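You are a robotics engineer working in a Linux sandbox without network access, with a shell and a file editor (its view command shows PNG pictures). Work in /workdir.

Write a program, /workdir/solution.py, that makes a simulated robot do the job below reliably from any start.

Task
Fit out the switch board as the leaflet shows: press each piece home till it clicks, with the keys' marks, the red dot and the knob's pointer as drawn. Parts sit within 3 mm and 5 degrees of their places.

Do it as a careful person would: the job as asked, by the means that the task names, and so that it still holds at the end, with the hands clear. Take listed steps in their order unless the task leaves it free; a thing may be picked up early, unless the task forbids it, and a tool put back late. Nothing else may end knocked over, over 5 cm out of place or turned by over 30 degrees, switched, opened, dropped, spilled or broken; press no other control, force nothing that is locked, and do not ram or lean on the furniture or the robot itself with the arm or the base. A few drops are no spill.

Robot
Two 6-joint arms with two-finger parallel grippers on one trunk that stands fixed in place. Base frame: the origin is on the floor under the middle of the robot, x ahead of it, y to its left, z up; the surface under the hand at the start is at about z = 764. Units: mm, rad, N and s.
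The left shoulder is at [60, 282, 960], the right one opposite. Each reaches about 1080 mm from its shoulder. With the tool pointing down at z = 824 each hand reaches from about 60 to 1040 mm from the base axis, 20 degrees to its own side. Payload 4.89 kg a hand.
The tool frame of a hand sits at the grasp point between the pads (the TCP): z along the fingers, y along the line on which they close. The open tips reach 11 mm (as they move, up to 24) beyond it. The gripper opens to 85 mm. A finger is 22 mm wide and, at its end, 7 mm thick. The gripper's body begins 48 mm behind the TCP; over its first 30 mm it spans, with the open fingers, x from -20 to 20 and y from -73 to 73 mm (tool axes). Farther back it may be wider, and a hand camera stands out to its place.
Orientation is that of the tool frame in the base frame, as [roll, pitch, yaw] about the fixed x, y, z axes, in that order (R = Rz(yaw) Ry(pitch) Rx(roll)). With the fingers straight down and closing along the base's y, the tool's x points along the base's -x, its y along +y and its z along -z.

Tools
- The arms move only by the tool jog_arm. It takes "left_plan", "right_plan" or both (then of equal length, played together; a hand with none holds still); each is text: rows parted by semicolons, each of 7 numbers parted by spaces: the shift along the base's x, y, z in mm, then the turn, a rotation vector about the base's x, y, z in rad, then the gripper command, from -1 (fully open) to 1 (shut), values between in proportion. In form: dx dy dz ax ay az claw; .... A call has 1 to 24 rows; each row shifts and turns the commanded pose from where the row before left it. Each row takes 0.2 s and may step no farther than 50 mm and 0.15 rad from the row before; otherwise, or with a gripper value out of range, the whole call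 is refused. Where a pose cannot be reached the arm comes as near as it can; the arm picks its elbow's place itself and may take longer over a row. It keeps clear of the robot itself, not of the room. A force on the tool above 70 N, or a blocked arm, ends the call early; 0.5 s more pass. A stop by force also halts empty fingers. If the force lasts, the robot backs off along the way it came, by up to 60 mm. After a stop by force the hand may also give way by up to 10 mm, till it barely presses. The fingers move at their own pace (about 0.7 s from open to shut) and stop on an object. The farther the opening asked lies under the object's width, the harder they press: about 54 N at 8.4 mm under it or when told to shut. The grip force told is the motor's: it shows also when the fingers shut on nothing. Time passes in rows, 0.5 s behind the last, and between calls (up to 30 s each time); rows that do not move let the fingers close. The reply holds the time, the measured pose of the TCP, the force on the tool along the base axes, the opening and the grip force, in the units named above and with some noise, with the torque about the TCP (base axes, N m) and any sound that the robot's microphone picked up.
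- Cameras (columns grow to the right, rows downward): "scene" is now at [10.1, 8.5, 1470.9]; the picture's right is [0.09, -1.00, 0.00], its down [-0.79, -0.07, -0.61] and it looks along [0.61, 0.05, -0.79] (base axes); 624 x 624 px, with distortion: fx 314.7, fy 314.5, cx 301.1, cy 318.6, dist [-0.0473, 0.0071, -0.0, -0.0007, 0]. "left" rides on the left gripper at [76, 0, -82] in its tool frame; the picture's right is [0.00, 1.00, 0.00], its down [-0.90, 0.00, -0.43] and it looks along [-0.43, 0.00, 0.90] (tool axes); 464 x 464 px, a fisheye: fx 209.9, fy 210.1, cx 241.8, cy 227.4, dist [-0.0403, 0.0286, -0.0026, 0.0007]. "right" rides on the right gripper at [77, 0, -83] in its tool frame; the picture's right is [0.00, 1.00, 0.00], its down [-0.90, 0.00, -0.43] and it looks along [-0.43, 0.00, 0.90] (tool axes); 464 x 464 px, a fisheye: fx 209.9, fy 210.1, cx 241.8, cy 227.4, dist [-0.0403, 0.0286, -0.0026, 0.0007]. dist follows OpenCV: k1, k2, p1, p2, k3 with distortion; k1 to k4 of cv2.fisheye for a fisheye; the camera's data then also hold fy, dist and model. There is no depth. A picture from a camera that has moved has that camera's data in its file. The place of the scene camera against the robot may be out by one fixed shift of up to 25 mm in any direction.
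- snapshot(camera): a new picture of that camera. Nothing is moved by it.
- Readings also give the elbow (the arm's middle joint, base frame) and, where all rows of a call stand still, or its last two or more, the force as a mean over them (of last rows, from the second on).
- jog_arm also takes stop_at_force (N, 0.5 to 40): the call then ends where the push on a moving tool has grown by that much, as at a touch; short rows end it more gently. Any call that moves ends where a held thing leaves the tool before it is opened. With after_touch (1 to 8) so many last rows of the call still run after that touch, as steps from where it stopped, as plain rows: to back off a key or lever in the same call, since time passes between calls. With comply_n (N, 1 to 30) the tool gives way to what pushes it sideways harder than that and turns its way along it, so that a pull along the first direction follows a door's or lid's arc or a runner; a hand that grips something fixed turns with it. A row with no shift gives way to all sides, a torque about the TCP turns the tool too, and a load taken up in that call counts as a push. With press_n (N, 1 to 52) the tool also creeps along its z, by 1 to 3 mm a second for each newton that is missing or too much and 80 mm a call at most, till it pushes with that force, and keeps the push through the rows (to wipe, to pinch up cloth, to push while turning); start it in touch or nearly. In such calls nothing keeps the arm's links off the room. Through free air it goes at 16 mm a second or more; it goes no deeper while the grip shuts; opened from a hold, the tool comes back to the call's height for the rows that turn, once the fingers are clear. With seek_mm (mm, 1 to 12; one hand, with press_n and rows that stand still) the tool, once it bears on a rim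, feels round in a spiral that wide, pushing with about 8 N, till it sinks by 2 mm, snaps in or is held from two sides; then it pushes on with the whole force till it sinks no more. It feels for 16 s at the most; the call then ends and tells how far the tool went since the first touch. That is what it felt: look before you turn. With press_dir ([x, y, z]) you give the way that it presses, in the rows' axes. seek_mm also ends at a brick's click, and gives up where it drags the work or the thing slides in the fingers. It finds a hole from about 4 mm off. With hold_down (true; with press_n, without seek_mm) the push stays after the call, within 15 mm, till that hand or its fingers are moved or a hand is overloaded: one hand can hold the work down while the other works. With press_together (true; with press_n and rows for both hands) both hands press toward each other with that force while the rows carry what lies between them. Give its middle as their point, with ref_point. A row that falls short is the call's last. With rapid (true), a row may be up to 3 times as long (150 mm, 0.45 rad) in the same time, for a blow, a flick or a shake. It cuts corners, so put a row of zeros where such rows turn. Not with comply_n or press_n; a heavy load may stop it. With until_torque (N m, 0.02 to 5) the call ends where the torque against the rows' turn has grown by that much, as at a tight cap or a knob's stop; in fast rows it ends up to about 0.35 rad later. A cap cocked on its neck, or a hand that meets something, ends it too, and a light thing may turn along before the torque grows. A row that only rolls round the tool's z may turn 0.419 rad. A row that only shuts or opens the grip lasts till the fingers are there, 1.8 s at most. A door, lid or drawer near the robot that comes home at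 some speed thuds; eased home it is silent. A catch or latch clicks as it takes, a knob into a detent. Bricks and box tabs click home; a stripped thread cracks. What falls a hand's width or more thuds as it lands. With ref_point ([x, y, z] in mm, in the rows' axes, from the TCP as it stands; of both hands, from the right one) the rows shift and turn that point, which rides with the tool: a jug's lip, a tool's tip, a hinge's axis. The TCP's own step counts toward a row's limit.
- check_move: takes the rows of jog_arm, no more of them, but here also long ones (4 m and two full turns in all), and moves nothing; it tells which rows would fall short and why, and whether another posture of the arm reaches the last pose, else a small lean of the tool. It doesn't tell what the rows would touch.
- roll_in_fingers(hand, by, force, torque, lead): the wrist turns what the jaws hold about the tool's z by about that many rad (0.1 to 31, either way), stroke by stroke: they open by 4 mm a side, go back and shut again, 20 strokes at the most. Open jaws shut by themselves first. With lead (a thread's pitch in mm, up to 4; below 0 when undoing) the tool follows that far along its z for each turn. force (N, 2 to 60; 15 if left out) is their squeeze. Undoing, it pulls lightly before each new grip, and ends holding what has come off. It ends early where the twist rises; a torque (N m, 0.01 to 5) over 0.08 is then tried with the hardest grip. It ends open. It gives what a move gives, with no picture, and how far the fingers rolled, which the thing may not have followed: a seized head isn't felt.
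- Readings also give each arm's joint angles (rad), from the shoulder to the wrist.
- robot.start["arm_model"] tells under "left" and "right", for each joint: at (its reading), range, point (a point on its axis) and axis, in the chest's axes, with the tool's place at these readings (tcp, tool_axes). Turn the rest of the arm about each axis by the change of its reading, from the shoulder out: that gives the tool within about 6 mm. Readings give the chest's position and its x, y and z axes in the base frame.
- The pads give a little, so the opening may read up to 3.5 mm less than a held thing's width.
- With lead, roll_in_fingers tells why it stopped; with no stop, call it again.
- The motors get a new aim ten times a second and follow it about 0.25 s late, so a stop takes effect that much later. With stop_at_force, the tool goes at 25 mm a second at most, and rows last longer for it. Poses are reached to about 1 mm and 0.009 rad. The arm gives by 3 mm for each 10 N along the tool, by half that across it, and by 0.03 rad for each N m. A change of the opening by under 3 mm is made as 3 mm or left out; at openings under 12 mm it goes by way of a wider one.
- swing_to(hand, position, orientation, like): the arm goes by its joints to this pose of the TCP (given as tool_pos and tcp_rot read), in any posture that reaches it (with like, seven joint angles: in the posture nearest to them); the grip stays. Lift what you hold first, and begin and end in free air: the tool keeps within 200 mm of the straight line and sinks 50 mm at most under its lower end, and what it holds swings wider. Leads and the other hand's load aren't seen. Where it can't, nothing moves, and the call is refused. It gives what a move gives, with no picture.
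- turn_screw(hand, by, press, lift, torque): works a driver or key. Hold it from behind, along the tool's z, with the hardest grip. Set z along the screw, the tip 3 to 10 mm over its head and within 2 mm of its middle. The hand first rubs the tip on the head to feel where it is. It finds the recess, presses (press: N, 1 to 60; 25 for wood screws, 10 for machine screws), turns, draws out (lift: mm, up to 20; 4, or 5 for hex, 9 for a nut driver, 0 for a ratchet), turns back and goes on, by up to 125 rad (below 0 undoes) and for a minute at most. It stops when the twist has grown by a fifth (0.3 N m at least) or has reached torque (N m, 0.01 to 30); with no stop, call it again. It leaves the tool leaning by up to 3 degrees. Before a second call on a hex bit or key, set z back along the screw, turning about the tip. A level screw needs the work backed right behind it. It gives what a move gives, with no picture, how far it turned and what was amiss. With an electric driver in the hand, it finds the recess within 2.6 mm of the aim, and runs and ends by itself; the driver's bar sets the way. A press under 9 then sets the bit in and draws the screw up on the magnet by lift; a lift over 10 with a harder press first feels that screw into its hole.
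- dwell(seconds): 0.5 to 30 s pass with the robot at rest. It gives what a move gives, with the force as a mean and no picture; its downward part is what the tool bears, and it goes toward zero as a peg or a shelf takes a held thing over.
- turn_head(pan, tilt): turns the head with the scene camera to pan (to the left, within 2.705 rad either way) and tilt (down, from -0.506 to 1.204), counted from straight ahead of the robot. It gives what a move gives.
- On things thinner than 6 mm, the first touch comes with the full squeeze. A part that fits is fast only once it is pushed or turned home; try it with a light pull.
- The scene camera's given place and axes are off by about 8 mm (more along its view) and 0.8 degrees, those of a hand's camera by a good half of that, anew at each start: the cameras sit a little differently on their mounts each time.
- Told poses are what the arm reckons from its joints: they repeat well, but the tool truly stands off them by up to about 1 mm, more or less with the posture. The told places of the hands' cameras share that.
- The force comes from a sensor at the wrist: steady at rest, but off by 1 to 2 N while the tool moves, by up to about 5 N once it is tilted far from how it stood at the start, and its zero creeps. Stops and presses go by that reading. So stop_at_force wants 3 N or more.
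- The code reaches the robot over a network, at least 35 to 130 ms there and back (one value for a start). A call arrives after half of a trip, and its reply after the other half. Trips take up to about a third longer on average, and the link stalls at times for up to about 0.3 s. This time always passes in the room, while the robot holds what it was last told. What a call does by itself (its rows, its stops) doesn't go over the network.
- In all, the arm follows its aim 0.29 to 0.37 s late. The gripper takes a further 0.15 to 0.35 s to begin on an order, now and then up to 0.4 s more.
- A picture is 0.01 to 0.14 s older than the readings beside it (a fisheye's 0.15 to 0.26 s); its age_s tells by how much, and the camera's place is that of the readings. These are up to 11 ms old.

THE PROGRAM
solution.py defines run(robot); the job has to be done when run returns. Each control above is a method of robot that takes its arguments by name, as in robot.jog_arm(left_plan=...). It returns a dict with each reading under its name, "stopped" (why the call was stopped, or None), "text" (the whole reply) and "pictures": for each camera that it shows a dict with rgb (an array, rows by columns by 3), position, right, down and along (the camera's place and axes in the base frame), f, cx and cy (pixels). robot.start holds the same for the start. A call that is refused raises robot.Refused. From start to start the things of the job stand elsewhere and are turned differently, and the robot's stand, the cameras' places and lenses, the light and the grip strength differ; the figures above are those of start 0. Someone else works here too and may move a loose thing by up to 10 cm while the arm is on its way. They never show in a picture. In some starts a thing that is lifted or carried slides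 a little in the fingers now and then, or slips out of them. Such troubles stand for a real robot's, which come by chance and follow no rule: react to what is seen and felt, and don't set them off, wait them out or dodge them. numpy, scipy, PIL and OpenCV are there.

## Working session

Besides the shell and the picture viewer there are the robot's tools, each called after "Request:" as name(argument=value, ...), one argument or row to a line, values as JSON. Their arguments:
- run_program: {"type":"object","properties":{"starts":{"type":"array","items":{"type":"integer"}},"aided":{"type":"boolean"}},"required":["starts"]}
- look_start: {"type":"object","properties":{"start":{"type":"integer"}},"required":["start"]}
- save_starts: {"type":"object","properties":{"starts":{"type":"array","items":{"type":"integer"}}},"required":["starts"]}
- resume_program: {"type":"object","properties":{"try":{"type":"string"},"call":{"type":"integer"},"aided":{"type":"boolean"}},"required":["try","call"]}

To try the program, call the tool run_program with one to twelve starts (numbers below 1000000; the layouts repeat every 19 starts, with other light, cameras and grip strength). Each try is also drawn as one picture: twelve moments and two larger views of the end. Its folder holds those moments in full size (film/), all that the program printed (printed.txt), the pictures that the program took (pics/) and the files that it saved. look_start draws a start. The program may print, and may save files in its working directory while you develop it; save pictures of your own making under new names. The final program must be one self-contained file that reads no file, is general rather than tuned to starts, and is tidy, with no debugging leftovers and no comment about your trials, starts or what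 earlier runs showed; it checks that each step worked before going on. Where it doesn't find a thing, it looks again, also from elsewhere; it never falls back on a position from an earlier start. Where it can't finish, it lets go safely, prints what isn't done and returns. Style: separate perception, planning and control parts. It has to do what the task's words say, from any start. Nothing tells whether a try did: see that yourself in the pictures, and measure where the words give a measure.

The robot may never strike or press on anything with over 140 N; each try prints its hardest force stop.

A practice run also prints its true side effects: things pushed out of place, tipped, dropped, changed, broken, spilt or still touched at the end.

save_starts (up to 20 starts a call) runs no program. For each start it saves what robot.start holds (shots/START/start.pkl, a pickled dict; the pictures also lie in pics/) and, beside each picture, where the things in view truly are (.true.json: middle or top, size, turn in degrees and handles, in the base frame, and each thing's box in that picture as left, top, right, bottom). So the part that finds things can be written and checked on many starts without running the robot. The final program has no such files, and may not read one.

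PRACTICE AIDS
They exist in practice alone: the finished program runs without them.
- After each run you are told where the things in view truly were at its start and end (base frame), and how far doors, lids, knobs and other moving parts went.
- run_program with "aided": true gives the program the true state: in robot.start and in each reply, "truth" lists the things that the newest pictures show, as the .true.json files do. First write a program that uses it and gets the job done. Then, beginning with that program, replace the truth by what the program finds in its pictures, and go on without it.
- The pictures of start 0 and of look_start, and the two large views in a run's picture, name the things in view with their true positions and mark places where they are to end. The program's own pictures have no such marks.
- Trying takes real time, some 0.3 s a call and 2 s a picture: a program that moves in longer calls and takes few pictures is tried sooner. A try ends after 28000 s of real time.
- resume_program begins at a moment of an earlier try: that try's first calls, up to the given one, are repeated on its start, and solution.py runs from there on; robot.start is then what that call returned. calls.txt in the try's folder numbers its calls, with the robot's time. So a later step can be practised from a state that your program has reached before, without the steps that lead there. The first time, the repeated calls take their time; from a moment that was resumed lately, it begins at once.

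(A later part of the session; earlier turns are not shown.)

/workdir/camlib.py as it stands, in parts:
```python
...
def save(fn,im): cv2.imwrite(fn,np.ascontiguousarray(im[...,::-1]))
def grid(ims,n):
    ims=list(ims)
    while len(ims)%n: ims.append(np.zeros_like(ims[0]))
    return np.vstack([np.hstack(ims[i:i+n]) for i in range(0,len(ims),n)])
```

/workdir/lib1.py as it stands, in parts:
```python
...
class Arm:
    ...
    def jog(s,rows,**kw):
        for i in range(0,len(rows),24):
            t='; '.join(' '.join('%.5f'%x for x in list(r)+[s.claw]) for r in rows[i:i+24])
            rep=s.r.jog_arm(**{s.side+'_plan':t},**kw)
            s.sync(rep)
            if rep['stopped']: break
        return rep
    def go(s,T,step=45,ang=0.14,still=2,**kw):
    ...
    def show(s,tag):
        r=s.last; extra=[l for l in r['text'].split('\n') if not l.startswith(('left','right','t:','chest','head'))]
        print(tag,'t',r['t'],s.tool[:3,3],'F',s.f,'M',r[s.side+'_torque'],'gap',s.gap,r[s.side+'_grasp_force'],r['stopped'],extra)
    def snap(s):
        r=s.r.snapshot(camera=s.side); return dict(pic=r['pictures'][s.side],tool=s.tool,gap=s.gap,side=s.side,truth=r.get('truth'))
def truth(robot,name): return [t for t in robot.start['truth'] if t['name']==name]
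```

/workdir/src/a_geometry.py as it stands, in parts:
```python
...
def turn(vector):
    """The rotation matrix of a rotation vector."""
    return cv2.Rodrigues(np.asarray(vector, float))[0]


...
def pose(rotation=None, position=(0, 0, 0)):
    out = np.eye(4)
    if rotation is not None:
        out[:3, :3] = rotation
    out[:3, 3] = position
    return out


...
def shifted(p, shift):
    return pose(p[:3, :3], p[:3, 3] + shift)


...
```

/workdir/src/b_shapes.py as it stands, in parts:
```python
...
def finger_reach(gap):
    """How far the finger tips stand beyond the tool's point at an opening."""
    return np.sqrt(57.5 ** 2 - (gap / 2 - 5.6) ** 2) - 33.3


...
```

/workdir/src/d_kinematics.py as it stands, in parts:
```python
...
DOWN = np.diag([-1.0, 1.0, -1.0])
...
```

```bash
cd /workdir && cat src/c_perception.py src/d_kinematics.py lib1.py ex5.py dev.py
```

```text
# =============================================================================
# Perception
# =============================================================================

class View:
    """A picture with its camera, and the hand that stands in it."""

    def __init__(self, picture, mount=None, tool=None, gap=85.0):
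        axes = np.c_[picture["right"], picture["down"], picture["along"]]
        self.told = pose(Rotation.from_matrix(axes).as_matrix(), picture["position"])
        self.pose = self.told if mount is None else self.told @ mount
        self.focal = np.array([picture["f"], picture.get("fy", picture["f"])])
        self.middle = np.array([picture["cx"], picture["cy"]])
        self.distortion = np.r_[picture.get("dist", []), np.zeros(5)]
        self.fisheye = picture.get("model") == "fisheye"
        self.image = np.asarray(picture["rgb"], np.float32) / 255
        self.tool, self.hand = tool, hand_shape(int(round(np.clip(gap, 0, 85))))
        self.evidence = None

    @property
    def eye(self):
        return self.pose[:3, 3]

    def project(self, points, camera=None):
        camera = self.pose if camera is None else camera
        local = (points - camera[:3, 3]) @ camera[:3, :3]
        flat, depth, k = local[..., :2], local[..., 2:], self.distortion
        if self.fisheye:
            radius = np.sqrt(flat[..., :1] ** 2 + flat[..., 1:] ** 2) + 1e-9
            angle = np.minimum(np.arctan2(radius, depth), 1.5)
            a2 = angle * angle
            flat = flat * (angle * (1 + a2 * (k[0] + a2 * (k[1] + a2 * (k[2] + a2 * k[3])))) / radius)
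        else:
            flat = np.clip(flat / np.maximum(depth, 1e-3), -2, 2)
            r2 = (flat * flat).sum(-1, keepdims=True)
            skew = k[[3, 2]]
            flat = flat * (1 + r2 * (k[0] + r2 * (k[1] + r2 * k[4])) + 2 * (flat @ skew)[..., None]) + r2 * skew
        return flat * self.focal + self.middle

    @cached_property
    def field(self):
        """The pixels that the lens covers."""
        rows, columns = self.image.shape[:2]
        inside = np.zeros((rows, columns), np.uint8)
        inside[4:-4, 4:-4] = 1
        if self.fisheye:
            v, u = np.mgrid[:rows, :columns]
            lit = ndimage.binary_fill_holes(cv2.blur(self.image.max(2), (5, 5)) > 0.05)
            near = np.hypot(u - self.middle[0], v - self.middle[1]) < 0.44 * columns
            inside &= cv2.erode((lit | near).astype(np.uint8), np.ones((11, 11), np.uint8))
        return inside

    @cached_property
    def clear(self):
        """The pixels that look past the hand."""
        clear = self.field.copy()
        if self.tool is not None:
            covered = np.zeros_like(clear)
            for solid in self.hand.solids:
                self.paint(covered, solid, self.tool, 1)
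            covered[int(self.middle[1] + 0.62 * self.focal[1]):] = 1
            clear[cv2.dilate(covered, np.ones((9, 9), np.uint8)) > 0] = 0
        return clear

    def paint(self, canvas, solid, where, value):
        """Fill in the outline of a solid."""
        if solid.rim is None:
            corners = solid.points[solid.hull.vertices]
            t = np.linspace(0, 1, 9)[:, None, None, None]
            solid.rim = (corners[:, None] * t + corners[None] * (1 - t)).reshape(-1, 3)
        outline = cv2.convexHull(np.int32(self.project(apply(where, solid.rim)) * 8))
        cv2.fillConvexPoly(canvas, outline, value, shift=3)

    def sample(self, image, pixels, mode=cv2.INTER_LINEAR):
        pixels = np.asarray(pixels, np.float32)
        count = pixels.size // 2
        padded = np.zeros((-(-max(count, 1) // 1024) * 1024, 2), np.float32)
        padded[:count] = pixels.reshape(-1, 2)
        values = cv2.remap(image, padded.reshape(-1, 1024, 2), None, mode)
        return values.reshape(-1, *image.shape[2:])[:count].reshape(pixels.shape[:-1] + image.shape[2:])

    def shows(self, points, others=(), held=False):
        """Which points are in plain sight; others are (shape, pose) pairs that may hide them."""
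        seen = self.sample(self.field if held else self.clear, self.project(points), cv2.INTER_NEAREST) > 0
        if len(points) == 0:
            return seen
        if held:
            others = [*others, (self.hand, self.tool)]
        middle = points.mean(0)
        spread, sight = np.linalg.norm(points - middle, axis=1).max(), unit(self.eye - middle)
        for shape, where in others:
            aside = apply(where, shape.centre) - middle
            if np.linalg.norm(aside - sight * max(aside @ sight, 0)) < spread + shape.reach:
                local = inverse(where)
                seen &= ~shape.hides(apply(local, points), apply(local, self.eye), margin=0.7)
        return seen


# ----- edges -----------------------------------------------------------------

@dataclass
class Marks:
    """Points of a shape, each with the line in a picture on which it was found."""
    points: np.ndarray
    pixels: np.ndarray
    normals: np.ndarray
    weights: np.ndarray


def expected_edges(view, shape, where, others, held):
    """Visible edge samples: points, their outward directions, outline flags, pixels and pixel normals."""
    points, along, out, outline = shape.visible_edges(apply(inverse(where), view.eye))
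    seen = view.shows(apply(where, points), others, held)
    points, along, out, outline = points[seen], along[seen], out[seen], outline[seen]
    pixels, ahead, beside = view.project(apply(where, [points, points + 0.5 * along, points + 0.5 * out]))
    normals = unit((ahead - pixels)[:, ::-1] * (-1, 1))
    normals *= np.where(((beside - pixels) * normals).sum(1) < 0, -1, 1)[:, None]
    return points, out, outline, pixels, normals


def sharp_marks(view, shape, where, radius, others=(), held=False):
    """Find each edge as a peak of the picture's gradient within a radius of pixels."""
    points, _, outline, pixels, normals = expected_edges(view, shape, where, others, held)
    steps = np.arange(-np.ceil(2 * radius) - 2, np.ceil(2 * radius) + 2.5) / 2
    along = np.array([-0.8, 0, 0.8])[:, None, None, None] * (normals[:, None, ::-1] * (-1, 1))
    profile = view.sample(view.image, pixels[:, None] + steps[:, None] * normals[:, None] + along,
                          cv2.INTER_CUBIC).mean(0)
    slope = np.linalg.norm(profile[:, 2:] - profile[:, :-2], axis=2)
    peak = (slope[:, 1:-1] >= slope[:, :-2]) & (slope[:, 1:-1] >= slope[:, 2:])
    merit = peak * np.sqrt(slope[:, 1:-1]) * np.exp(-(steps[2:-2] / radius) ** 2)
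    best, rows = merit.argmax(1), np.arange(len(points))
    before, top, after = (slope[rows, best + k] for k in range(3))
    offset = steps[best + 2] + 0.25 * (before - after) / np.minimum(before - 2 * top + after, -1e-9)
    found = merit.max(1) > 0
    weights = found * np.clip((top - 0.025) / 0.08, 0, 1) * np.where(outline, 1.0, 0.5)
    return Marks(points, pixels + np.where(found, offset, 0)[:, None] * normals, normals, weights)


def colour_marks(view, shape, where, radius, others=(), held=False):
    """Find each edge between two colours as the place where one gives way to the other."""
    points, out, _, pixels, normals = expected_edges(view, shape, where, others, held)
    eye = apply(inverse(where), view.eye)
    inner, outer = (shape.colour_along(points + 0.7 * side * out, eye) for side in (-1, 1))
    use = (inner != outer) & (inner >= 0) & (inner != CHROME)
    points, pixels, normals, inner, outer = points[use], pixels[use], normals[use], inner[use], outer[use]
    steps = np.arange(-np.ceil(radius) - 1.5, np.ceil(radius) + 2)
    spots = np.rint(pixels[:, None] + steps[:, None] * normals[:, None]).astype(int)
    u, v = np.clip(spots, 0, np.array(view.image.shape[1::-1]) - 1).transpose(2, 0, 1)
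    behind = np.where(outer[:, None] < 0, 0, view.evidence[outer[:, None], v, u])
    gain = np.cumsum(np.clip(view.evidence[inner[:, None], v, u] - behind, -1.5, 1.5), axis=1)
    places = steps[:-1] + 0.5
    merit = gain[:, :-1] - 1.5 * (places / radius) ** 2
    chance = np.exp(merit - merit.max(1, keepdims=True))
    chance /= chance.sum(1, keepdims=True)
    offset = chance @ places
    top = gain[np.arange(len(points)), merit.argmax(1)]
    stepped = np.clip(np.minimum(top - np.minimum(gain.min(1), 0), top - gain[:, -1] + 1) / 2.5, 0.15, 1)
    weights = stepped / (1 + 0.5 * (chance @ places ** 2 - offset ** 2))
    return Marks(points, pixels + offset[:, None] * normals, normals, weights)


def linearise(view, marks, where):
    """How far marks lie from their lines, and how that changes as the pose is nudged."""
    points = apply(where, marks.points)
    pixels = view.project(points + np.r_[[(0, 0, 0)], 0.1 * np.eye(3)][:, None])
    gaps = ((pixels - marks.pixels) * marks.normals).sum(2)
    slope = (gaps[1:] - gaps[0]).T / 0.1
    return gaps[0], np.c_[slope, np.cross(points - where[:3, 3], slope)]


def stiffness(shift, rotation, axes=np.eye(3)):
    """The information matrix of a pose that is known to within given spreads along given axes."""
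    frame = np.kron(np.eye(2), axes)
    return frame @ np.diag(1 / np.r_[np.ones(3) * shift, np.ones(3) * rotation] ** 2) @ frame.T


COARSE = ((colour_marks, 9), (colour_marks, 7), (colour_marks, 5), (colour_marks, 4), (colour_marks, 3))
FINE = ((sharp_marks, 2.2), (sharp_marks, 1.6), (sharp_marks, 1.2))
WIDE = ((sharp_marks, 7), (sharp_marks, 4.5), (sharp_marks, 3)) + FINE


def fit_pose(shape, start, views, stages, others=(), prior=None, held=False):
    """Move a shape till its edges lie on those in the views; a prior is a pose and its stiffness."""
    where, damping = start, stiffness(6.0, 0.3)
    for finder, radius in stages:
        marks = [finder(view, shape, where, radius, others, held) for view in views]
        lines = [linearise(view, m, where) for view, m in zip(views, marks)]
        gaps, slopes = (np.concatenate([line[k] for line in lines]) for k in range(2))
        weights = np.concatenate([m.weights for m in marks]) / max(1.0, radius / 2.5) ** 2
        hold, pull = damping, np.zeros(6)
        if prior is not None:
            hold, pull = hold + prior[1], prior[1] @ offset_between(where, prior[0])
        step = np.zeros(6)
        for width in (0.9, 0.6, 0.45, 0.35, 0.35):
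            trust = weights / (1 + ((gaps + slopes @ step) / (width * radius)) ** 2) ** 2
            step = np.linalg.solve(slopes.T @ (trust[:, None] * slopes) + hold, pull - slopes.T @ (trust * gaps))
        where = nudged(where, step)
    return where


def edge_support(shape, where, views, others=(), held=False):
    """The share of a shape's visible edges that the views bear out, and how many there are."""
    found, count = 0.0, 0
    for view in views:
        marks = sharp_marks(view, shape, where, 1.5, others, held)
        gaps = linearise(view, marks, where)[0]
        found += (np.minimum(2 * marks.weights, 1) * np.exp(-(gaps / 0.8) ** 2)).sum()
        count += len(gaps)
    return found / max(count, 1), count


# ----- the board -------------------------------------------------------------

def level_grid(frame, xs, ys, level):
    """Points of a level plane, in rows along x and columns along y."""
    x, y = np.meshgrid(xs, ys, indexing="ij")
    return apply(frame, np.dstack([x, y, np.full(x.shape, level)]))


def spot_board(view, middle, reach, yaws):
    """The pose at which the cover plate's pattern best matches a view, and how well it does."""
    cell = 2.0
    flat = level_grid(np.eye(4), np.arange(-78, 79, cell), np.arange(-118, 119, cell), 0.02)
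    pattern = COVER.colour_along(flat.reshape(-1, 3), 1e5 * Z) == PLATE
    pattern = cv2.blur(pattern.reshape(flat.shape[:2]).astype(np.float32), (2, 2), anchor=(0, 0))
    xs, ys = np.arange(-reach - 78, reach + 79, cell), np.arange(-reach - 118, reach + 119, cell)
    best = (None, -1.0)
    for yaw in yaws:
        frame = pose(turn(yaw * Z), middle)
        seen = view.sample(view.image[..., 1], view.project(level_grid(frame, xs, ys, 0)))
        match = cv2.matchTemplate(seen, pattern, cv2.TM_CCOEFF_NORMED)
        i, j = np.unravel_index(match.argmax(), match.shape)
        if match[i, j] > best[1]:
            best = (frame @ pose(None, (i * cell - reach, j * cell - reach, 0)), float(match[i, j]))
    return best


def yaw_of(p):
    return float(np.arctan2(p[1, 0], p[0, 0]))


def calibrate(views, board):
    """From views of the bare plate: the camera's offset on its mount, the board's pose, the misfit in pixels."""
    sightings = []
    for view in views:
        where, match = spot_board(view, board[:3, 3], 40, yaw_of(board) + np.radians([-2, 0, 2]))
        where = fit_pose(COVER, where, [view], WIDE)
        support, count = edge_support(COVER, where, [view])
        if support > 0.5 and count > 120:
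            sightings.append((view, sharp_marks(view, COVER, where, 1.2)))
    if len(sightings) < 3:
        return None

    def unpack(x):
        return nudged(np.eye(4), x[:6]), nudged(board, np.r_[x[6:9], 0, 0, x[9]])

    def gaps(x):
        mount, where = unpack(x)
        return np.concatenate([((view.project(apply(where, m.points), view.told @ mount) - m.pixels)
                                * m.normals).sum(1)[m.weights > 0.4] for view, m in sightings])

    def misfit(x):
        return np.r_[gaps(x), x[:3] / 3, x[3:6] / 0.008, 2 * x[8]]

    x = least_squares(misfit, np.zeros(10), x_scale="jac").x
    x = least_squares(misfit, x, x_scale="jac", loss="soft_l1", f_scale=0.5).x
    return (*unpack(x), float(np.median(np.abs(gaps(x)))))


# =============================================================================
# Planning
# =============================================================================

DOWN = np.diag([-1.0, 1.0, -1.0])


def signed_angle(a, b, axis):
    a, b = a - axis * (a @ axis), b - axis * (b @ axis)
    return np.arctan2(axis @ cross(a, b), a @ b)


def cross(a, b):
    return np.array([a[1] * b[2] - a[2] * b[1], a[2] * b[0] - a[0] * b[2], a[0] * b[1] - a[1] * b[0]])


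class Kinematics:
    """One six-joint arm, kept in the posture family that it starts in."""

    def __init__(self, start, side):
        model = start["arm_model"][side]
        chest = pose(np.array(start["chest axes"]).T, start["chest position"])
        real = [i for i, axis in enumerate(model["axis"]) if np.linalg.norm(axis) > 0.5]
        self.rest = np.array(model["at"])[real]
        self.limits = np.array(model["range"])[real]
        self.points = apply(chest, np.array(model["point"])[real])
        self.axes = unit(np.array(model["axis"])[real] @ chest[:3, :3].T)
        axes = Rotation.from_matrix(np.array(model["tool_axes"]).T).as_matrix()
        self.tool = chest @ pose(axes, model["tcp"])
        self.hand_length = (self.tool[:3, 3] - self.points[4]) @ self.tool[:3, 2]
        self.wrist = self.tool[:3, 3] - self.hand_length * self.tool[:3, 2]

    def links(self, joints):
        """How each link has moved from rest."""
        moves = [np.eye(4)]
        for point, axis, angle in zip(self.points, self.axes, joints - self.rest):
            rotation = turn(axis * angle)
            moves.append(moves[-1] @ pose(rotation, point - rotation @ point))
        return moves[1:]

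    def forward(self, joints):
        return self.links(joints)[-1] @ self.tool

    def joints_for(self, tool, margin=0.15):
        """The joint angles for a tool pose, or None if it is out of easy reach."""
        points, axes, across = self.points, self.axes, self.axes[1]
        wrist = tool[:3, 3] - self.hand_length * tool[:3, 2] - points[0]
        rest = self.wrist - points[0]
        offset, radius = rest @ across, np.hypot(*wrist[:2])
        if radius < abs(offset) + 150:
            return None
        ahead = unit((rest - offset * across) * (1, 1, 0))
        pan = signed_angle(np.sqrt(radius ** 2 - offset ** 2) * ahead + offset * across, wrist, axes[0])
        back = turn(-pan * axes[0])
        wrist, hand = back @ wrist + points[0], back @ tool[:3, :3]
        if abs(hand[:, 2] @ across) > 0.95:
            return None
        fifth = unit(cross(hand[:, 2], across)) * np.sign(axes[4] @ cross(self.tool[:3, 2], across))
        flat = np.eye(3) - np.outer(across, across)
        goal = flat @ (wrist - fifth * ((self.wrist - points[3]) @ axes[4]) - points[1])
        upper, fore = flat @ (points[2] - points[1]), flat @ (points[3] - points[2])
        bend = (goal @ goal - upper @ upper - fore @ fore) / (2 * np.sqrt((upper @ upper) * (fore @ fore)))
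        if not -1 < bend < np.cos(2 * margin):
            return None
        rest_bend = signed_angle(upper, fore, across)
        elbow = np.sign(rest_bend) * np.arccos(bend) - rest_bend
        shoulder = signed_angle(upper + turn(elbow * across) @ fore, goal, across)
        pitch = signed_angle(axes[4], fifth, across)
        hand = turn(-pitch * across) @ hand
        swing = signed_angle(self.tool[:3, 2], hand[:, 2], axes[4])
        roll = signed_angle(self.tool[:3, 0], turn(-swing * axes[4]) @ hand[:, 0], axes[5])
        joints = self.rest + (pan, shoulder, elbow * np.sign(axes[2] @ across),
                              (pitch - shoulder - elbow) * np.sign(axes[3] @ across), swing, roll)
        middle = self.limits.mean(1)
        joints = middle + wrap(joints - middle)
        if np.any(np.abs(joints - middle) > np.ptp(self.limits, axis=1) / 2 - margin):
            return None
        return joints

    def path(self, start, goal):
        """Tool poses along a straight line, turning the way that the joints allow."""
        first, last = self.joints_for(start, 0.0), self.joints_for(goal, 0.0)
        length = np.linalg.norm(goal[:3, 3] - start[:3, 3])
        if first is None or last is None:
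            steps = offset_between(start, goal)
            return [nudged(start, steps * t) for t in np.linspace(0, 1, 41)]
        count = 2 + int(length / 8 + np.abs(last - first).max() / 0.03)
        path = []
        for t in np.linspace(0, 1, count):
            by_joints = self.forward(first + t * (last - first))
            path.append(pose(by_joints[:3, :3], start[:3, 3] + t * (goal[:3, 3] - start[:3, 3])))
        return [start] + path[1:-1] + [goal]

import pickle
np.set_printoptions(suppress=True,precision=2,linewidth=200)
class Arm:
    def __init__(s,robot,side):
        s.r=robot; s.side=side; s.claw=-1.0; s.K=Kinematics(robot.start,side); s.sync(robot.start)
    def sync(s,rep):
        s.last=rep
        s.tool=pose(Rotation.from_euler('xyz',rep[s.side+'_tcp_rot']).as_matrix(),rep[s.side+'_tool_pos'])
        s.f=np.array(rep[s.side+'_contact_force']); s.gap=rep[s.side+'_finger_gap']
    def jog(s,rows,**kw):
        for i in range(0,len(rows),24):
            t='; '.join(' '.join('%.5f'%x for x in list(r)+[s.claw]) for r in rows[i:i+24])
            rep=s.r.jog_arm(**{s.side+'_plan':t},**kw)
            s.sync(rep)
            if rep['stopped']: break
        return rep
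    def go(s,T,step=45,ang=0.14,still=2,**kw):
        path=s.K.path(s.tool,T); d=offset_between(s.tool,T)
        tot=sum(np.linalg.norm(offset_between(a,b)[3:]) for a,b in zip(path,path[1:]))
        n=int(np.ceil(max(np.linalg.norm(d[:3])/step,tot/(ang*.8),1)))
        P=[path[int(round(k))] for k in np.linspace(0,len(path)-1,n+1)]
        if tot<0.1: P=[nudged(s.tool,d*t) for t in np.linspace(0,1,n+1)]
        rows=[]
        for a,b in zip(P,P[1:]):
            e=offset_between(a,b); m=int(np.ceil(max(np.linalg.norm(e[:3])/49,np.linalg.norm(e[3:])/.149,1))); rows+=[e/m]*m
        rep=s.jog(rows+[np.zeros(6)]*still,**kw)
        if rep['stopped']: print('STOP',rep['stopped'])
        return rep
    def show(s,tag):
        r=s.last; extra=[l for l in r['text'].split('\n') if not l.startswith(('left','right','t:','chest','head'))]
        print(tag,'t',r['t'],s.tool[:3,3],'F',s.f,'M',r[s.side+'_torque'],'gap',s.gap,r[s.side+'_grasp_force'],r['stopped'],extra)
    def snap(s):
        r=s.r.snapshot(camera=s.side); return dict(pic=r['pictures'][s.side],tool=s.tool,gap=s.gap,side=s.side,truth=r.get('truth'))
def truth(robot,name): return [t for t in robot.start['truth'] if t['name']==name]
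def run(robot):
    L=Arm(robot,'left'); R=Arm(robot,'right'); B=np.array(truth(robot,'switch board')[0]['centre'])+[0,0,20]
    log={'start':robot.start,'views':[]}; M=np.array([76,0,-82.])
    R.go(pose(DOWN,[430,-440,1000]))
    def take(arm,T,kind):
        arm.go(T); v=arm.snap(); v['kind']=kind; log['views'].append(v)
    for arm,s in ((L,1),(R,-1)):
        for yaw,lean in ((0,(0,0,0)),(1.3,(0,-.15,0)),(-1.3,(0,-.15,0)),(0,(0,-.55,0)),(0,(-.55*s,0,0))):
            Rt=turn(lean)@turn(Z*yaw)@DOWN; sight=Rt@unit([-.15,0,1]); T=pose(Rt,B-sight*175-Rt@M)
            T[2,3]=max(T[2,3],880)
            if arm.K.joints_for(T) is not None: take(arm,T,'calib')
        for dx,dy in ((70,90),(70,270),(-170,270),(-170,90)):
            for tilt in (0,.15,.3,.45):
                Rt=turn(Y*-tilt)@DOWN; T=pose(Rt,B+[dx-tilt*60,s*dy,185]-Rt@M)
                if arm.K.joints_for(T) is not None: take(arm,T,'survey'); break
        arm.go(pose(DOWN,[430,440*s,1000]))
    pickle.dump(log,open('log.pkl','wb'))
import glob, json, pickle, time, sys
for f in sorted(glob.glob('/workdir/src/[a-e]*.py')): exec(compile(open(f).read(),f,'exec'))
np.set_printoptions(suppress=True,precision=2,linewidth=200,legacy='1.25')
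from camlib import save, grid
RUNS=[19,21,22,23,26,27,30,32,35,36]
def crop(view,p,size=75,n=200,draw=()):
    p=np.array(p,float); z=unit(p-view.eye); x=unit(view.pose[:3,0]-z*(z@view.pose[:3,0])); y=np.cross(z,x)
    t=(np.arange(n)+.5)*size/n-size/2
    im=(np.clip(view.sample(view.image,view.project(p+t[None,:,None]*x+t[:,None,None]*y),cv2.INTER_CUBIC),0,1)*255).astype(np.uint8).copy()
    for shape,T in draw:
        P=apply(T,shape.visible_edges(apply(inverse(T),view.eye))[0]); d=P-view.eye; Q=view.eye+d*(np.linalg.norm(p-view.eye)/(d@z))[:,None]-p
        for q in Q: cv2.circle(im,(int(((q@x+size/2)*n/size-.5)*16),int(((q@y+size/2)*n/size-.5)*16)),10,(255,0,255),-1,cv2.LINE_AA,4)
    return im
```

View /workdir/start0/pics/000_scene.png

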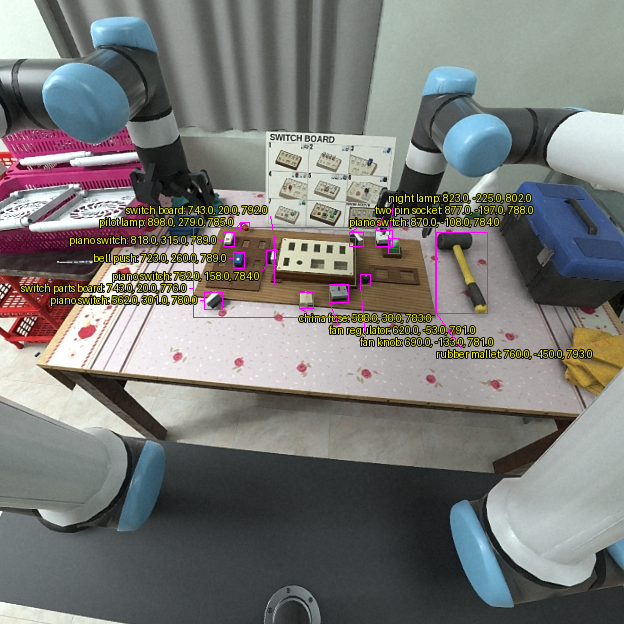

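```bash
cd /workdir && ls pics runs runs/004_start1 runs/004_start1/pics && cat show_truth.py && python3 show_truth.py 0 2>/dev/null | head -60; cat camlib.py t_label.py t_calib.py
```

```text
pics:
a.png
b.png
c.png
m0.png
m12.png
m18.png
m6.png

runs:
002_start1
003_start1
004_start1
005_start0
006_start1
007_start19
007_start21
007_start22
007_start23
007_start26
007_start27
007_start30
007_start32
007_start35
007_start36

runs/004_start1:
calls.txt
film
film.png
pics
printed.txt
solution.py

runs/004_start1/pics:
000_left.json
000_left.png
000_right.json
000_right.png
000_scene.json
000_scene.png
005_left.json
005_left.png
008_left.json
008_left.png
012_left.json
012_left.png
016_left.json
016_left.png
020_left.json
020_left.png
023_left.json
023_left.png
027_left.json
027_left.png
031_left.json
031_left.png
035_left.json
035_left.png
038_left.json
038_left.png
042_left.json
042_left.png
046_left.json
046_left.png
049_left.json
049_left.png
053_left.json
053_left.png
056_left.json
056_left.png
060_left.json
060_left.png
063_left.json
063_left.png
067_left.json
067_left.png
070_left.json
070_left.png
074_left.json
074_left.png
078_left.json
078_left.png
081_left.json
081_left.png
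085_left.json
085_left.png
089_left.json
089_left.png
092_left.json
092_left.png
097_right.json
097_right.png
101_right.json
101_right.png
104_right.json
104_right.png
108_right.json
108_right.png
111_right.json
111_right.png
115_right.json
115_right.png
118_right.json
118_right.png
122_right.json
122_right.png
125_right.json
125_right.png
129_right.json
129_right.png
132_right.json
132_right.png
136_right.json
136_right.png
139_right.json
139_right.png
142_right.json
142_right.png
146_right.json
146_right.png
149_right.json
149_right.png
153_right.json
153_right.png
156_right.json
156_right.png
159_right.json
159_right.png
163_right.json
163_right.png
166_right.json
166_right.png
import json,sys
for s in sys.argv[1:]:
    d=json.load(open(f'shots/{s}/pics/000_scene.true.json'))
    print('start',s)
    for t in d['things']:
        if 'size' not in t: print('  ',t); continue
        print('  %-18s'%t['name'],[int(x) for x in t['centre']],int(t['yaw']),t['tilt'],[int(x) for x in t['foot_top_z']])
start 0
  piano switch       [818, 315, 789] -90 0 [772, 806]
  piano switch       [752, 158, 784] 90 80 [769, 799]
  piano switch       [870, -108, 784] 115 90 [772, 796]
  piano switch       [562, 301, 780] -173 78 [761, 800]
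  bell push          [723, 260, 789] -90 0 [772, 806]
  china fuse         [588, 38, 783] 111 90 [772, 794]
  pilot lamp         [898, 279, 785] -48 90 [768, 802]
  fan regulator      [620, -53, 791] 12 0 [772, 810]
  two-pin socket     [877, -197, 788] 100 0 [772, 805]
  fan knob           [690, -133, 781] -105 0 [772, 790]
  night lamp         [823, -225, 802] -90 0 [773, 832]
  switch board       [743, 20, 792] -90 0 [772, 812]
  switch parts board [743, 20, 776] -90 0 [764, 788]
  rubber mallet      [760, -450, 793] 6 0 [764, 822]
import numpy as np, cv2, json
class Cam:
    def __init__(s,d,rgb=None):
        s.p=np.array(d['position'],float); M=np.c_[d['right'],d['down'],d['along']]
        u,_,vt=np.linalg.svd(M); s.R=u@vt
        s.fx=d['f']; s.fy=d['fy']; s.cx=d['cx']; s.cy=d['cy']; s.k=np.array(d['dist'],float); s.fish=d['model']=='fisheye'
        s.rgb=d.get('rgb',rgb)
    def proj(s,P):
        P=np.asarray(P,float); q=(P-s.p)@s.R; x,y,z=q[...,0],q[...,1],q[...,2]; k=s.k
        if s.fish:
            r=np.hypot(x,y)+1e-9; t=np.arctan2(r,z); t2=t*t
            d=t*(1+t2*(k[0]+t2*(k[1]+t2*(k[2]+t2*k[3]))))/r
            return np.stack([s.fx*x*d+s.cx,s.fy*y*d+s.cy],-1)
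        x=x/z;y=y/z;r2=x*x+y*y;d=1+r2*(k[0]+r2*(k[1]+r2*k[4]))
        return np.stack([s.fx*(x*d+2*k[2]*x*y+k[3]*(r2+2*x*x))+s.cx,s.fy*(y*d+k[2]*(r2+2*y*y)+2*k[3]*x*y)+s.cy],-1)
    def plane(s,o,u,v,w,h,res):
        a,b=np.meshgrid((np.arange(int(w/res))+.5)*res-w/2,(np.arange(int(h/res))+.5)*res-h/2)
        uv=s.proj(np.array(o)+a[...,None]*np.array(u)+b[...,None]*np.array(v)).astype(np.float32)
        return cv2.remap(s.rgb,uv[...,0],uv[...,1],cv2.INTER_CUBIC)
def load(path):
    return Cam(json.load(open(path+'.json')),cv2.imread(path+'.png')[...,::-1].copy())
def save(fn,im): cv2.imwrite(fn,np.ascontiguousarray(im[...,::-1]))
def grid(ims,n):
    ims=list(ims)
    while len(ims)%n: ims.append(np.zeros_like(ims[0]))
    return np.vstack([np.hstack(ims[i:i+n]) for i in range(0,len(ims),n)])
from dev import *
cal=pickle.load(open('calib.pkl','rb')); KN={k.name:k for k in KINDS}
def ground(view,board):
    v,u=np.mgrid[:464,:464]; lab=np.full((464,464),CLOTH,np.uint8)
    for s in FURNITURE+COVER.solids: view.paint(lab,s,board,int(s.colour))
    return lab
data=[]; poses={}
for s in RUNS:
    log=pickle.load(open(f'runs/007_start{s}/log.pkl','rb')); board=cal[s]['bleft']
    V=[View(v['pic'],cal[s][v['side']],v['tool'],v['gap']) for v in log['views']]
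    T={}
    for v in log['views']:
        for t in v['truth']:
            if t['name'] in KN: T[(t['name'],round(t['centre'][0]/15),round(t['centre'][1]/15))]=t
    found=[]; line=[]
    for t in T.values():
        k=KN[t['name']]; c=np.array(t['centre'])
        W=sorted([v for v in V if v.shows(c+20*np.r_[np.eye(3),-np.eye(3)],[(Shape(FURNITURE[-1:]),board)]).sum()>=5],key=lambda v:np.linalg.norm(v.eye-c))[:4]
        best=None
        for q in range(4):
            for R0 in ([np.eye(3)] if t['tilt']<45 else [turn(X*np.radians(t['tilt'])*sg) for sg in(1,-1)] if k is not NIGHT else [turn(Y*np.radians(t['tilt']))]):
                R=turn(Z*np.radians(t['yaw']+90*q))@R0; P=pose(R,c-R@k.shape.centre)
                P=fit_pose(k.shape,P,W,WIDE[2:]); sup=edge_support(k.shape,P,W)[0]
                if best is None or sup>best[0]: best=(sup,P)
        found.append((k,best[1],best[0])); line.append(f'{k.name[:5]}{best[0]:.2f}')
    print(s,' '.join(line)); poses[s]=[(k.name,P,sup) for k,P,sup in found]
    for vi,v in enumerate(V):
        lab=ground(v,board); lab[v.clear==0]=99
        far=np.ones((464,464),np.uint8); v.paint(far,box((-330,190),(-380,380),(-48,-47),0),board,0); lab[far>0]=99
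        for k,P,sup in found:
            m=np.zeros((464,464),np.uint8)
            for so in k.shape.solids: v.paint(m,so,P,1)
            lab[cv2.dilate(m,np.ones((3,3)))>0]=99
        ref=np.median(v.image[(lab==WOOD)],axis=0)
        for c in (WOOD,WALNUT,CLOTH,PLATE,PIT):
            px=v.image[cv2.erode((lab==c).astype(np.uint8),np.ones((3,3)))>0]
            if len(px)>50: data.append((s,vi,c,ref,px[np.random.choice(len(px),150)],np.median(px,axis=0)))
        for k,P,sup in found:
            if sup<0.55 or np.linalg.norm(v.eye-P[:3,3])>330: continue
            eye=apply(inverse(P),v.eye); pts,col,a=k.shape.visible_surface(eye)
            e1=unit(np.cross(eye,X)); e2=unit(np.cross(eye,e1)); ok=v.shows(apply(P,pts),[(kk.shape,PP) for kk,PP,_ in found if PP is not P]+[(Shape(FURNITURE),board)])
            for d in (e1,-e1,e2,-e2): ok&=k.shape.colour_along(pts+1.1*d,eye)==col
            px=v.sample(v.image,v.project(apply(P,pts)))
            for c in set(col[ok]):
                m=ok&(col==c); data.append((s,vi,c,ref,px[m][np.random.choice(m.sum(),min(60,m.sum()),p=a[m]/a[m].sum())],None))
pickle.dump((data,poses),open('colours.pkl','wb'))
from dev import *
out={}
for s in RUNS:
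    log=pickle.load(open(f'runs/007_start{s}/log.pkl','rb')); t=time.time()
    B=[t['centre'] for t in log['start']['truth'] if t['name']=='switch board'][0]
    b,m=spot_board(View(log['start']['pictures']['scene']),(700,0,812),300,np.radians(np.arange(-20,21,2)))
    line=f'{s} spot {b[:2,3]-B[:2]} {np.degrees(yaw_of(b)):.0f} {m:.2f}'; out[s]={}
    for side in('left','right'):
        V=[View(v['pic'],None,v['tool'],v['gap']) for v in log['views'] if v['side']==side and v['kind']=='calib']
        mo,bo,e=calibrate(V,b); out[s][side]=mo; out[s]['b'+side]=bo
        line+=f' | {len(V)} {mo[:3,3]} {bo[:3,3]-B-[0,0,20]} {np.degrees(yaw_of(bo)):.2f} e{e:.2f}'
    print(line,round(time.time()-t,1))
pickle.dump(out,open('calib.pkl','wb'))
V=[View(v['pic'],out[s][v['side']],v['tool'],v['gap']) for v in log['views']]
save('pics/a.png',grid([(v.image*255*np.where(v.clear[...,None],1,[1,.3,1])+np.where(v.clear[...,None],0,[40,0,40])).clip(0,255).astype(np.uint8) for v in V[:4]+V[-4:]],4))
```

```bash
cd /workdir && cat > ex6.py <<'EOF'
def claw_for(gap): return float(np.clip(1-gap/42.6,-1,1))
def run(robot):
    L=Arm(robot,'left'); R=Arm(robot,'right'); B=np.array(truth(robot,'switch board')[0]['centre'])+[0,0,20]
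    R.go(pose(DOWN,[430,-440,1000]))
    Rt=turn(Z*np.pi/2)@DOWN
    L.claw=claw_for(60)
    L.go(pose(Rt,[818,315,880])); L.snap()
    L.go(pose(Rt,[818,315,788+2+finger_reach(44)]),still=2); L.show('down')
    L.claw=claw_for(36); L.jog([np.zeros(6)]*3); L.show('grip'); L.snap()
    L.go(pose(Rt,[818,315,880])); L.show('up'); L.snap()
    S=B+[36,80,0]; z0=812+2+finger_reach(44)   # TCP height when seated
    print('z0',z0)
    L.go(pose(Rt,[S[0],S[1],z0+25])); L.snap()
    for dx,dy in [(0,0),(0,1),(0,2),(0,3),(0,4),(0,-1),(0,-2),(0,-3),(0,-4),(1,0),(2,0),(3,0),(4,0),(-1,0),(-2,0),(-3,0),(-4,0)]:
        L.go(pose(Rt,[S[0]+dx,S[1]+dy,z0+20]))
        L.jog([np.r_[0,0,-1.,0,0,0]]*14+[np.zeros(6)]*2,stop_at_force=4)
        print(dx,dy,L.tool[:3,3]-[S[0],S[1],z0],L.f,L.last['left_torque'],L.last['stopped'])
        L.go(shifted(L.tool,[0,0,z0+20-L.tool[2,3]]))
    L.go(pose(Rt,[S[0],S[1],z0+20])); L.snap()
    for i in range(26):
        L.jog([np.r_[0,0,-1.3,0,0,0]]+[np.zeros(6)]*2)
        L.show(i)
        if L.f[2]>45: break
    L.snap()
    L.claw=claw_for(55); L.jog([np.zeros(6)]*3); L.go(shifted(L.tool,[0,0,80])); v=L.snap(); print(v['truth'])
EOF
cat src/a_geometry.py src/b_shapes.py src/d_kinematics.py lib1.py ex6.py > solution.py
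```

```text
(no output)
```

Request:
run_program(
  starts=[0],
  aided=true,
)

```text
start 0: the program ran to its end; ended at 135 s after 93 calls; force stops 0; side effects: none; picture: runs/008_start0/film.png
truly, at the start (base frame, mm): piano switch middle [818.0, 315.0, 789.0], turned -90.0 degrees; piano switch middle [752.0, 158.0, 784.0], turned 90.0 degrees; piano switch middle [870.0, -108.0, 784.0], turned 115.0 degrees; piano switch middle [562.0, 301.0, 780.0], turned -173.0 degrees; bell push middle [723.0, 260.0, 789.0], turned -90.0 degrees; china fuse middle [588.0, 38.0, 783.0], turned 111.0 degrees; pilot lamp middle [898.0, 279.0, 785.0], turned -48.0 degrees; fan regulator middle [620.0, -53.0, 791.0], turned 12.0 degrees; two-pin socket middle [877.0, -197.0, 788.0], turned 100.0 degrees; fan knob middle [690.0, -133.0, 781.0], turned -105.0 degrees; night lamp middle [823.0, -225.0, 802.0], turned -90.0 degrees; switch board middle [743.0, 20.0, 792.0], turned -90.0 degrees; switch parts board middle [743.0, 20.0, 776.0], turned -90.0 degrees; rubber mallet middle [760.0, -450.0, 793.0], turned 6.0 degrees
truly, at the end (base frame, mm): piano switch middle [780.0, 100.0, 813.0], turned -90.0 degrees; piano switch middle [752.0, 158.0, 784.0], turned 90.0 degrees; piano switch middle [871.0, -108.0, 784.0], turned 115.0 degrees; piano switch middle [562.0, 301.0, 780.0], turned -173.0 degrees; bell push middle [723.0, 260.0, 789.0], turned -90.0 degrees; china fuse middle [588.0, 38.0, 783.0], turned 111.0 degrees; pilot lamp middle [898.0, 279.0, 785.0], turned -48.0 degrees; fan regulator middle [620.0, -53.0, 791.0], turned 12.0 degrees; two-pin socket middle [877.0, -197.0, 788.0], turned 100.0 degrees; fan knob middle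 [690.0, -133.0, 781.0], turned -105.0 degrees; night lamp middle [823.0, -225.0, 802.0], turned -90.0 degrees; switch board middle [744.0, 20.0, 792.0], turned -90.0 degrees; switch parts board middle [743.0, 20.0, 776.0], turned -90.0 degrees; switch leaflet middle [1032.0, 4.0, 897.0], turned -89.0 degrees; right tool box catch middle [738.0, -627.0, 896.0], turned to 0.0 degrees (shut 0.0, open 100.0); yellow t-shirt middle [462.0, -750.0, 786.0], its own corners (two of the hem, then the upper outer ends) [[411.0, -773.0, 767.0], [466.0, -744.0, 766.0], [494.0, -812.0, 765.0], [418.0, -635.0, 765.0]], the middle of its top edge [507.0, -715.0, 766.0], 22% lying open
truly, parts that move: right tool box catch turns from 0 (shut) to 100 (open) degrees: 0 at the start, 0 to 0 on the way, 0 at the end
, 44.0, 34.0], 'yaw': -90.0, 'tilt': 0, 'foot_top_z': [796.0, 830.0]}, {'name': 'piano switch', 'centre': [752.0, 158.0, 784.0], 'size': [24.0, 44.0, 34.0], 'yaw': 90.0, 'tilt': 80, 'foot_top_z': [769.0, 799.0]}, {'name': 'piano switch', 'centre': [871.0, -108.0, 784.0], 'size': [24.0, 44.0, 34.0], 'yaw': 115.0, 'tilt': 90, 'foot_top_z': [772.0, 796.0]}, {'name': 'piano switch', 'centre': [562.0, 301.0, 780.0], 'size': [24.0, 44.0, 34.0], 'yaw': -173.0, 'tilt': 78, 'foot_top_z': [761.0, 799.0]}, {'name': 'bell push', 'centre': [723.0, 260.0, 789.0], 'size': [24.0, 44.0, 34.0], 'yaw': -90.0, 'tilt': 0, 'foot_top_z': [772.0, 806.0]}, {'name': 'china fuse', 'centre': [588.0, 38.0, 783.0], 'size': [22.0, 44.0, 37.0], 'yaw': 111.0, 'tilt': 90, 'foot_top_z': [772.0, 794.0]}, {'name': 'pilot lamp', 'centre': [898.0, 279.0, 785.0], 'size': [25.0, 25.0, 36.0], 'yaw': -48.0, 'tilt': 90, 'foot_top_z': [768.0, 801.0]}, {'name': 'fan regulator', 'centre': [620.0, -53.0, 791.0], 'size':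 [46.0, 46.0, 38.0], 'yaw': 12.0, 'tilt': 0, 'foot_top_z': [772.0, 810.0]}, {'name': 'two-pin socket', 'centre': [877.0, -197.0, 788.0], 'size': [46.0, 46.0, 33.0], 'yaw': 100.0, 'tilt': 0, 'foot_top_z': [772.0, 805.0]}, {'name': 'fan knob', 'centre': [690.0, -133.0, 781.0], 'size': [26.0, 26.0, 18.0], 'yaw': -105.0, 'tilt': 0, 'foot_top_z': [772.0, 790.0]}, {'name': 'night lamp', 'centre': [823.0, -225.0, 802.0], 'size': [34.0, 26.0, 59.0], 'yaw': -90.0, 'tilt': 0, 'foot_top_z': [773.0, 832.0]}, {'name': 'switch board', 'centre': [744.0, 20.0, 792.0], 'size': [238.0, 158.0, 40.0], 'yaw': -90.0, 'tilt': 0, 'foot_top_z': [772.0, 812.0]}, {'name': 'switch parts board', 'centre': [743.0, 20.0, 776.0], 'size': [700.0, 330.0, 24.0], 'yaw': -90.0, 'tilt': 0, 'foot_top_z': [764.0, 788.0]}, {'name': 'switch leaflet', 'centre': [1032.0, 4.0, 897.0], 'size': [420.0, 193.0, 265.0], 'yaw': -89.0, 'tilt': 0, 'foot_top_z': [764.0, 1029.0]}, {'name': 'right tool box catch', 'centre': [738.0, -627.0, 896.0], 'handles': [[738.0, -620.0, 913.0]], 'moves': 'turns', 'axis': [-1.0, 0.0, 0.0], 'pivot': [738.0, -633.0, 866.0], 'now': 0.0, 'shut_open': [0.0, 100.0]}, {'name': 'yellow t-shirt', 'centre': [462.0, -750.0, 786.0], 'corners': [[568.0, -719.0, 774.0], [406.0, -634.0, 769.0], [351.0, -768.0, 779.0], [465.0, -845.0, 781.0]], 'top_z': 829.0, 'own_corners': [[411.0, -773.0, 767.0], [466.0, -744.0, 766.0], [494.0, -812.0, 765.0], [418.0, -635.0, 765.0]], 'lies_open': 0.22, 'neck': [507.0, -715.0, 766.0]}]
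```

```bash
cd /workdir && cut -c1-220 runs/008_start0/printed.txt; ls runs/008_start0/pics; python3 -c "
from camlib import *; import glob
ims=[cv2.imread(f)[...,::-1] for f in sorted(glob.glob('runs/008_start0/pics/*left.png'))[1:]]
save('pics/a.png',grid(ims,4))"
```

```text
down t 8.3 [818.2 315.1 812.3] F [0.3 0.3 0.3] M [-0.03, 0.04, 0.01] gap 60.5 0.1 None []
grip t 10.8 [818.2 315.1 812.5] F [0.2 0.  0.2] M [0.0, 0.04, 0.01] gap 44.1 41.9 None []
up t 12.3 [818.2 315.3 879.4] F [ 0.3 -0.3 -0.5] M [0.05, 0.06, -0.03] gap 44.1 42.2 None []
z0 835.8116140210029
0 0 [ 0.6  -0.2  13.49] [0.2 0.1 0.2] [-0.01, 0.05, -0.02] stopped in row 10 (left hand): the force on the tool changed by as much as was asked; the commanded pose now lies on the row's line, as far along as the tool got
0 1 [0.1  0.9  6.39] [ 0.  -0.4  0.4] [0.03, 0.01, 0.01] None
0 2 [ 0.    1.2  13.59] [ 0.4 -1.4  0.9] [-0.01, 0.04, 0.01] stopped in row 10 (left hand): the force on the tool changed by as much as was asked; the commanded pose now lies on the row's line, as far along as the tool g
0 3 [-0.2   1.8  13.89] [ 0.4 -0.9  0.2] [-0.04, 0.1, 0.02] stopped in row 9 (left hand): the force on the tool changed by as much as was asked; the commanded pose now lies on the row's line, as far along as the tool got
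0 4 [-0.4   4.3  16.49] [ 0.4 -0.2  0.7] [0.02, 0.06, -0.01] stopped in row 7 (left hand): the force on the tool changed by as much as was asked; the commanded pose now lies on the row's line, as far along as the tool go
0 -1 [ 0.7  -0.5  14.89] [0.6 0.6 0. ] [-0.01, 0.09, 0.01] stopped in row 8 (left hand): the force on the tool changed by as much as was asked; the commanded pose now lies on the row's line, as far along as the tool got
0 -2 [ 0.2  -0.9  15.29] [0.4 0.7 0.3] [-0.04, 0.08, 0.02] stopped in row 8 (left hand): the force on the tool changed by as much as was asked; the commanded pose now lies on the row's line, as far along as the tool got
0 -3 [ 0.1  -2.7  16.59] [0.3 0.4 1. ] [-0.05, 0.08, -0.01] stopped in row 7 (left hand): the force on the tool changed by as much as was asked; the commanded pose now lies on the row's line, as far along as the tool got
0 -4 [ 0.1  -4.   16.69] [0.1 0.5 0.8] [-0.06, 0.0, 0.0] stopped in row 7 (left hand): the force on the tool changed by as much as was asked; the commanded pose now lies on the row's line, as far along as the tool got
1 0 [ 0.4   0.2  13.39] [-0.1 -0.2  0.3] [0.04, 0.07, 0.0] stopped in row 10 (left hand): the force on the tool changed by as much as was asked; the commanded pose now lies on the row's line, as far along as the tool got
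2 0 [ 2.3  -0.4  15.59] [ 0.5 -0.3  0.2] [0.04, 0.1, -0.01] stopped in row 8 (left hand): the force on the tool changed by as much as was asked; the commanded pose now lies on the row's line, as far along as the tool got
3 0 [ 3.1  -0.5  16.59] [ 0.3 -0.3  1. ] [0.04, 0.05, -0.01] stopped in row 8 (left hand): the force on the tool changed by as much as was asked; the commanded pose now lies on the row's line, as far along as the tool go
4 0 [ 4.5   0.8  16.69] [ 0.8 -0.1  0.7] [-0.02, 0.11, 0.0] stopped in row 7 (left hand): the force on the tool changed by as much as was asked; the commanded pose now lies on the row's line, as far along as the tool got
-1 0 [-0.3  -0.3  13.99] [ 1.  -0.3  0.2] [0.07, 0.04, -0.03] stopped in row 9 (left hand): the force on the tool changed by as much as was asked; the commanded pose now lies on the row's line, as far along as the tool g
-2 0 [-0.8  -0.1  14.19] [ 0.4 -0.1  0. ] [-0.02, 0.04, 0.0] stopped in row 9 (left hand): the force on the tool changed by as much as was asked; the commanded pose now lies on the row's line, as far along as the tool go
-3 0 [-2.8  -0.2  16.59] [ 0.2 -0.2  1.1] [0.05, 0.06, 0.01] stopped in row 7 (left hand): the force on the tool changed by as much as was asked; the commanded pose now lies on the row's line, as far along as the tool go
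-4 0 [-4.4   0.7  16.59] [1.  0.  1.1] [-0.03, 0.16, -0.01] stopped in row 8 (left hand): the force on the tool changed by as much as was asked; the commanded pose now lies on the row's line, as far along as the tool got
0 t 99.3 [778.9 100.1 855.3] F [ 0.1 -0.1  0.2] M [0.02, 0.02, -0.02] gap 44.1 42.4 None []
1 t 100.6 [778.8 100.2 853.5] F [ 0.  -0.3  0.1] M [0.05, 0.05, -0.02] gap 44.1 42.1 None []
2 t 101.8 [778.9 100.  852.2] F [ 0.5 -0.4  0.2] M [0.05, 0.09, -0.01] gap 44.1 42.5 None []
3 t 103.1 [778.9 100.1 851.2] F [ 0.5 -0.2  0.1] M [0.04, 0.1, 0.0] gap 44.1 42.3 None []
4 t 104.4 [778.9 100.  849.4] F [ 0.1 -0.1  0.4] M [0.03, 0.03, -0.01] gap 44.1 42.5 None []
5 t 105.6 [779.  100.2 848.4] F [0.2 0.  0.5] M [0.09, 0.04, -0.04] gap 44.1 42.2 None []
6 t 107.0 [778.7 100.1 847.2] F [ 0.1 -0.4  0.6] M [0.08, 0.03, -0.03] gap 44.1 42.6 None []
7 t 108.3 [779.   99.8 845.6] F [ 0.  -0.2  0.2] M [0.05, 0.02, -0.01] gap 44.1 42.1 None []
8 t 109.5 [779.   99.9 844.3] F [ 0.7 -0.3  0.2] M [0.04, 0.12, -0.01] gap 44.1 42.5 None []
9 t 110.8 [779.1  99.9 843.2] F [ 0.7 -0.3  0.5] M [0.02, 0.11, -0.02] gap 44.1 42.1 None []
10 t 112.1 [779.   99.9 841.5] F [ 0.4 -0.3  0.1] M [0.04, 0.08, -0.01] gap 44.1 42.1 None []
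11 t 113.3 [778.9 100.  840.4] F [0.4 0.  0.1] M [0.01, 0.08, -0.02] gap 44.1 41.9 None []
12 t 114.6 [778.9 100.  839.1] F [0.3 0.1 0.6] M [0.01, 0.08, -0.01] gap 44.1 42.4 None []
13 t 115.9 [779.  100.1 838.3] F [ 0.1 -0.3  0.4] M [0.04, 0.06, 0.01] gap 44.1 42.2 None []
14 t 117.1 [779.  100.2 837.7] F [-0.1  0.1  3.2] M [0.0, 0.08, 0.0] gap 44.1 42.2 None []
15 t 118.4 [779.  100.2 837.7] F [-0.8  0.3  4.1] M [0.01, 0.1, 0.01] gap 44.1 42.1 None []
16 t 119.7 [779.  100.2 837.7] F [-1.2  0.3  6.4] M [0.03, 0.12, 0.0] gap 44.1 42.0 None []
17 t 120.9 [779.  100.2 837.7] F [-2.3  0.8 10.1] M [0.02, 0.14, -0.02] gap 44.1 42.9 None []
18 t 122.2 [779.  100.2 837.6] F [-2.9  0.8 11.8] M [0.05, 0.15, -0.03] gap 44.1 42.5 None []
19 t 123.5 [779.1 100.2 837.6] F [-3.   1.2 13.9] M [0.03, 0.22, -0.04] gap 44.1 42.6 None []
20 t 124.7 [779.1 100.2 837.6] F [-4.8  1.7 18.3] M [0.04, 0.22, -0.05] gap 44.1 42.4 None []
21 t 126.0 [779.  100.2 837.5] F [-1.7  1.4 19.2] M [0.06, 0.19, -0.04] gap 44.1 41.6 None []
22 t 127.3 [779.1 100.1 837.5] F [-5.2  2.  21.5] M [0.02, 0.23, -0.05] gap 44.1 42.2 None []
23 t 128.5 [779.1 100.1 837.5] F [-2.7  1.9 23.2] M [0.05, 0.23, -0.08] gap 44.1 42.2 None []
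24 t 129.8 [779.2 100.1 837.4] F [-6.6  2.5 27. ] M [0.06, 0.3, -0.06] gap 44.1 42.6 None []
25 t 131.1 [778.9 100.  836.5] F [-4.1  3.3 27.2] M [0.01, 0.36, -0.04] gap 44.1 42.5 None ['heard: snap']
[{'name': 'piano switch', 'centre': [780.0, 100.0, 813.0], 'size': [24.0, 44.0, 34.0], 'yaw': -90.0, 'tilt': 0, 'foot_top_z': [796.0, 830.0]}, {'name': 'piano switch', 'centre': [752.0, 158.0, 784.0], 'size': [24.0, 44.0
000_left.json
000_left.png
000_right.json
000_right.png
000_scene.json
000_scene.png
004_left.json
004_left.png
007_left.json
007_left.png
010_left.json
010_left.png
012_left.json
012_left.png
079_left.json
079_left.png
111_left.json
111_left.png
115_left.json
115_left.png
```

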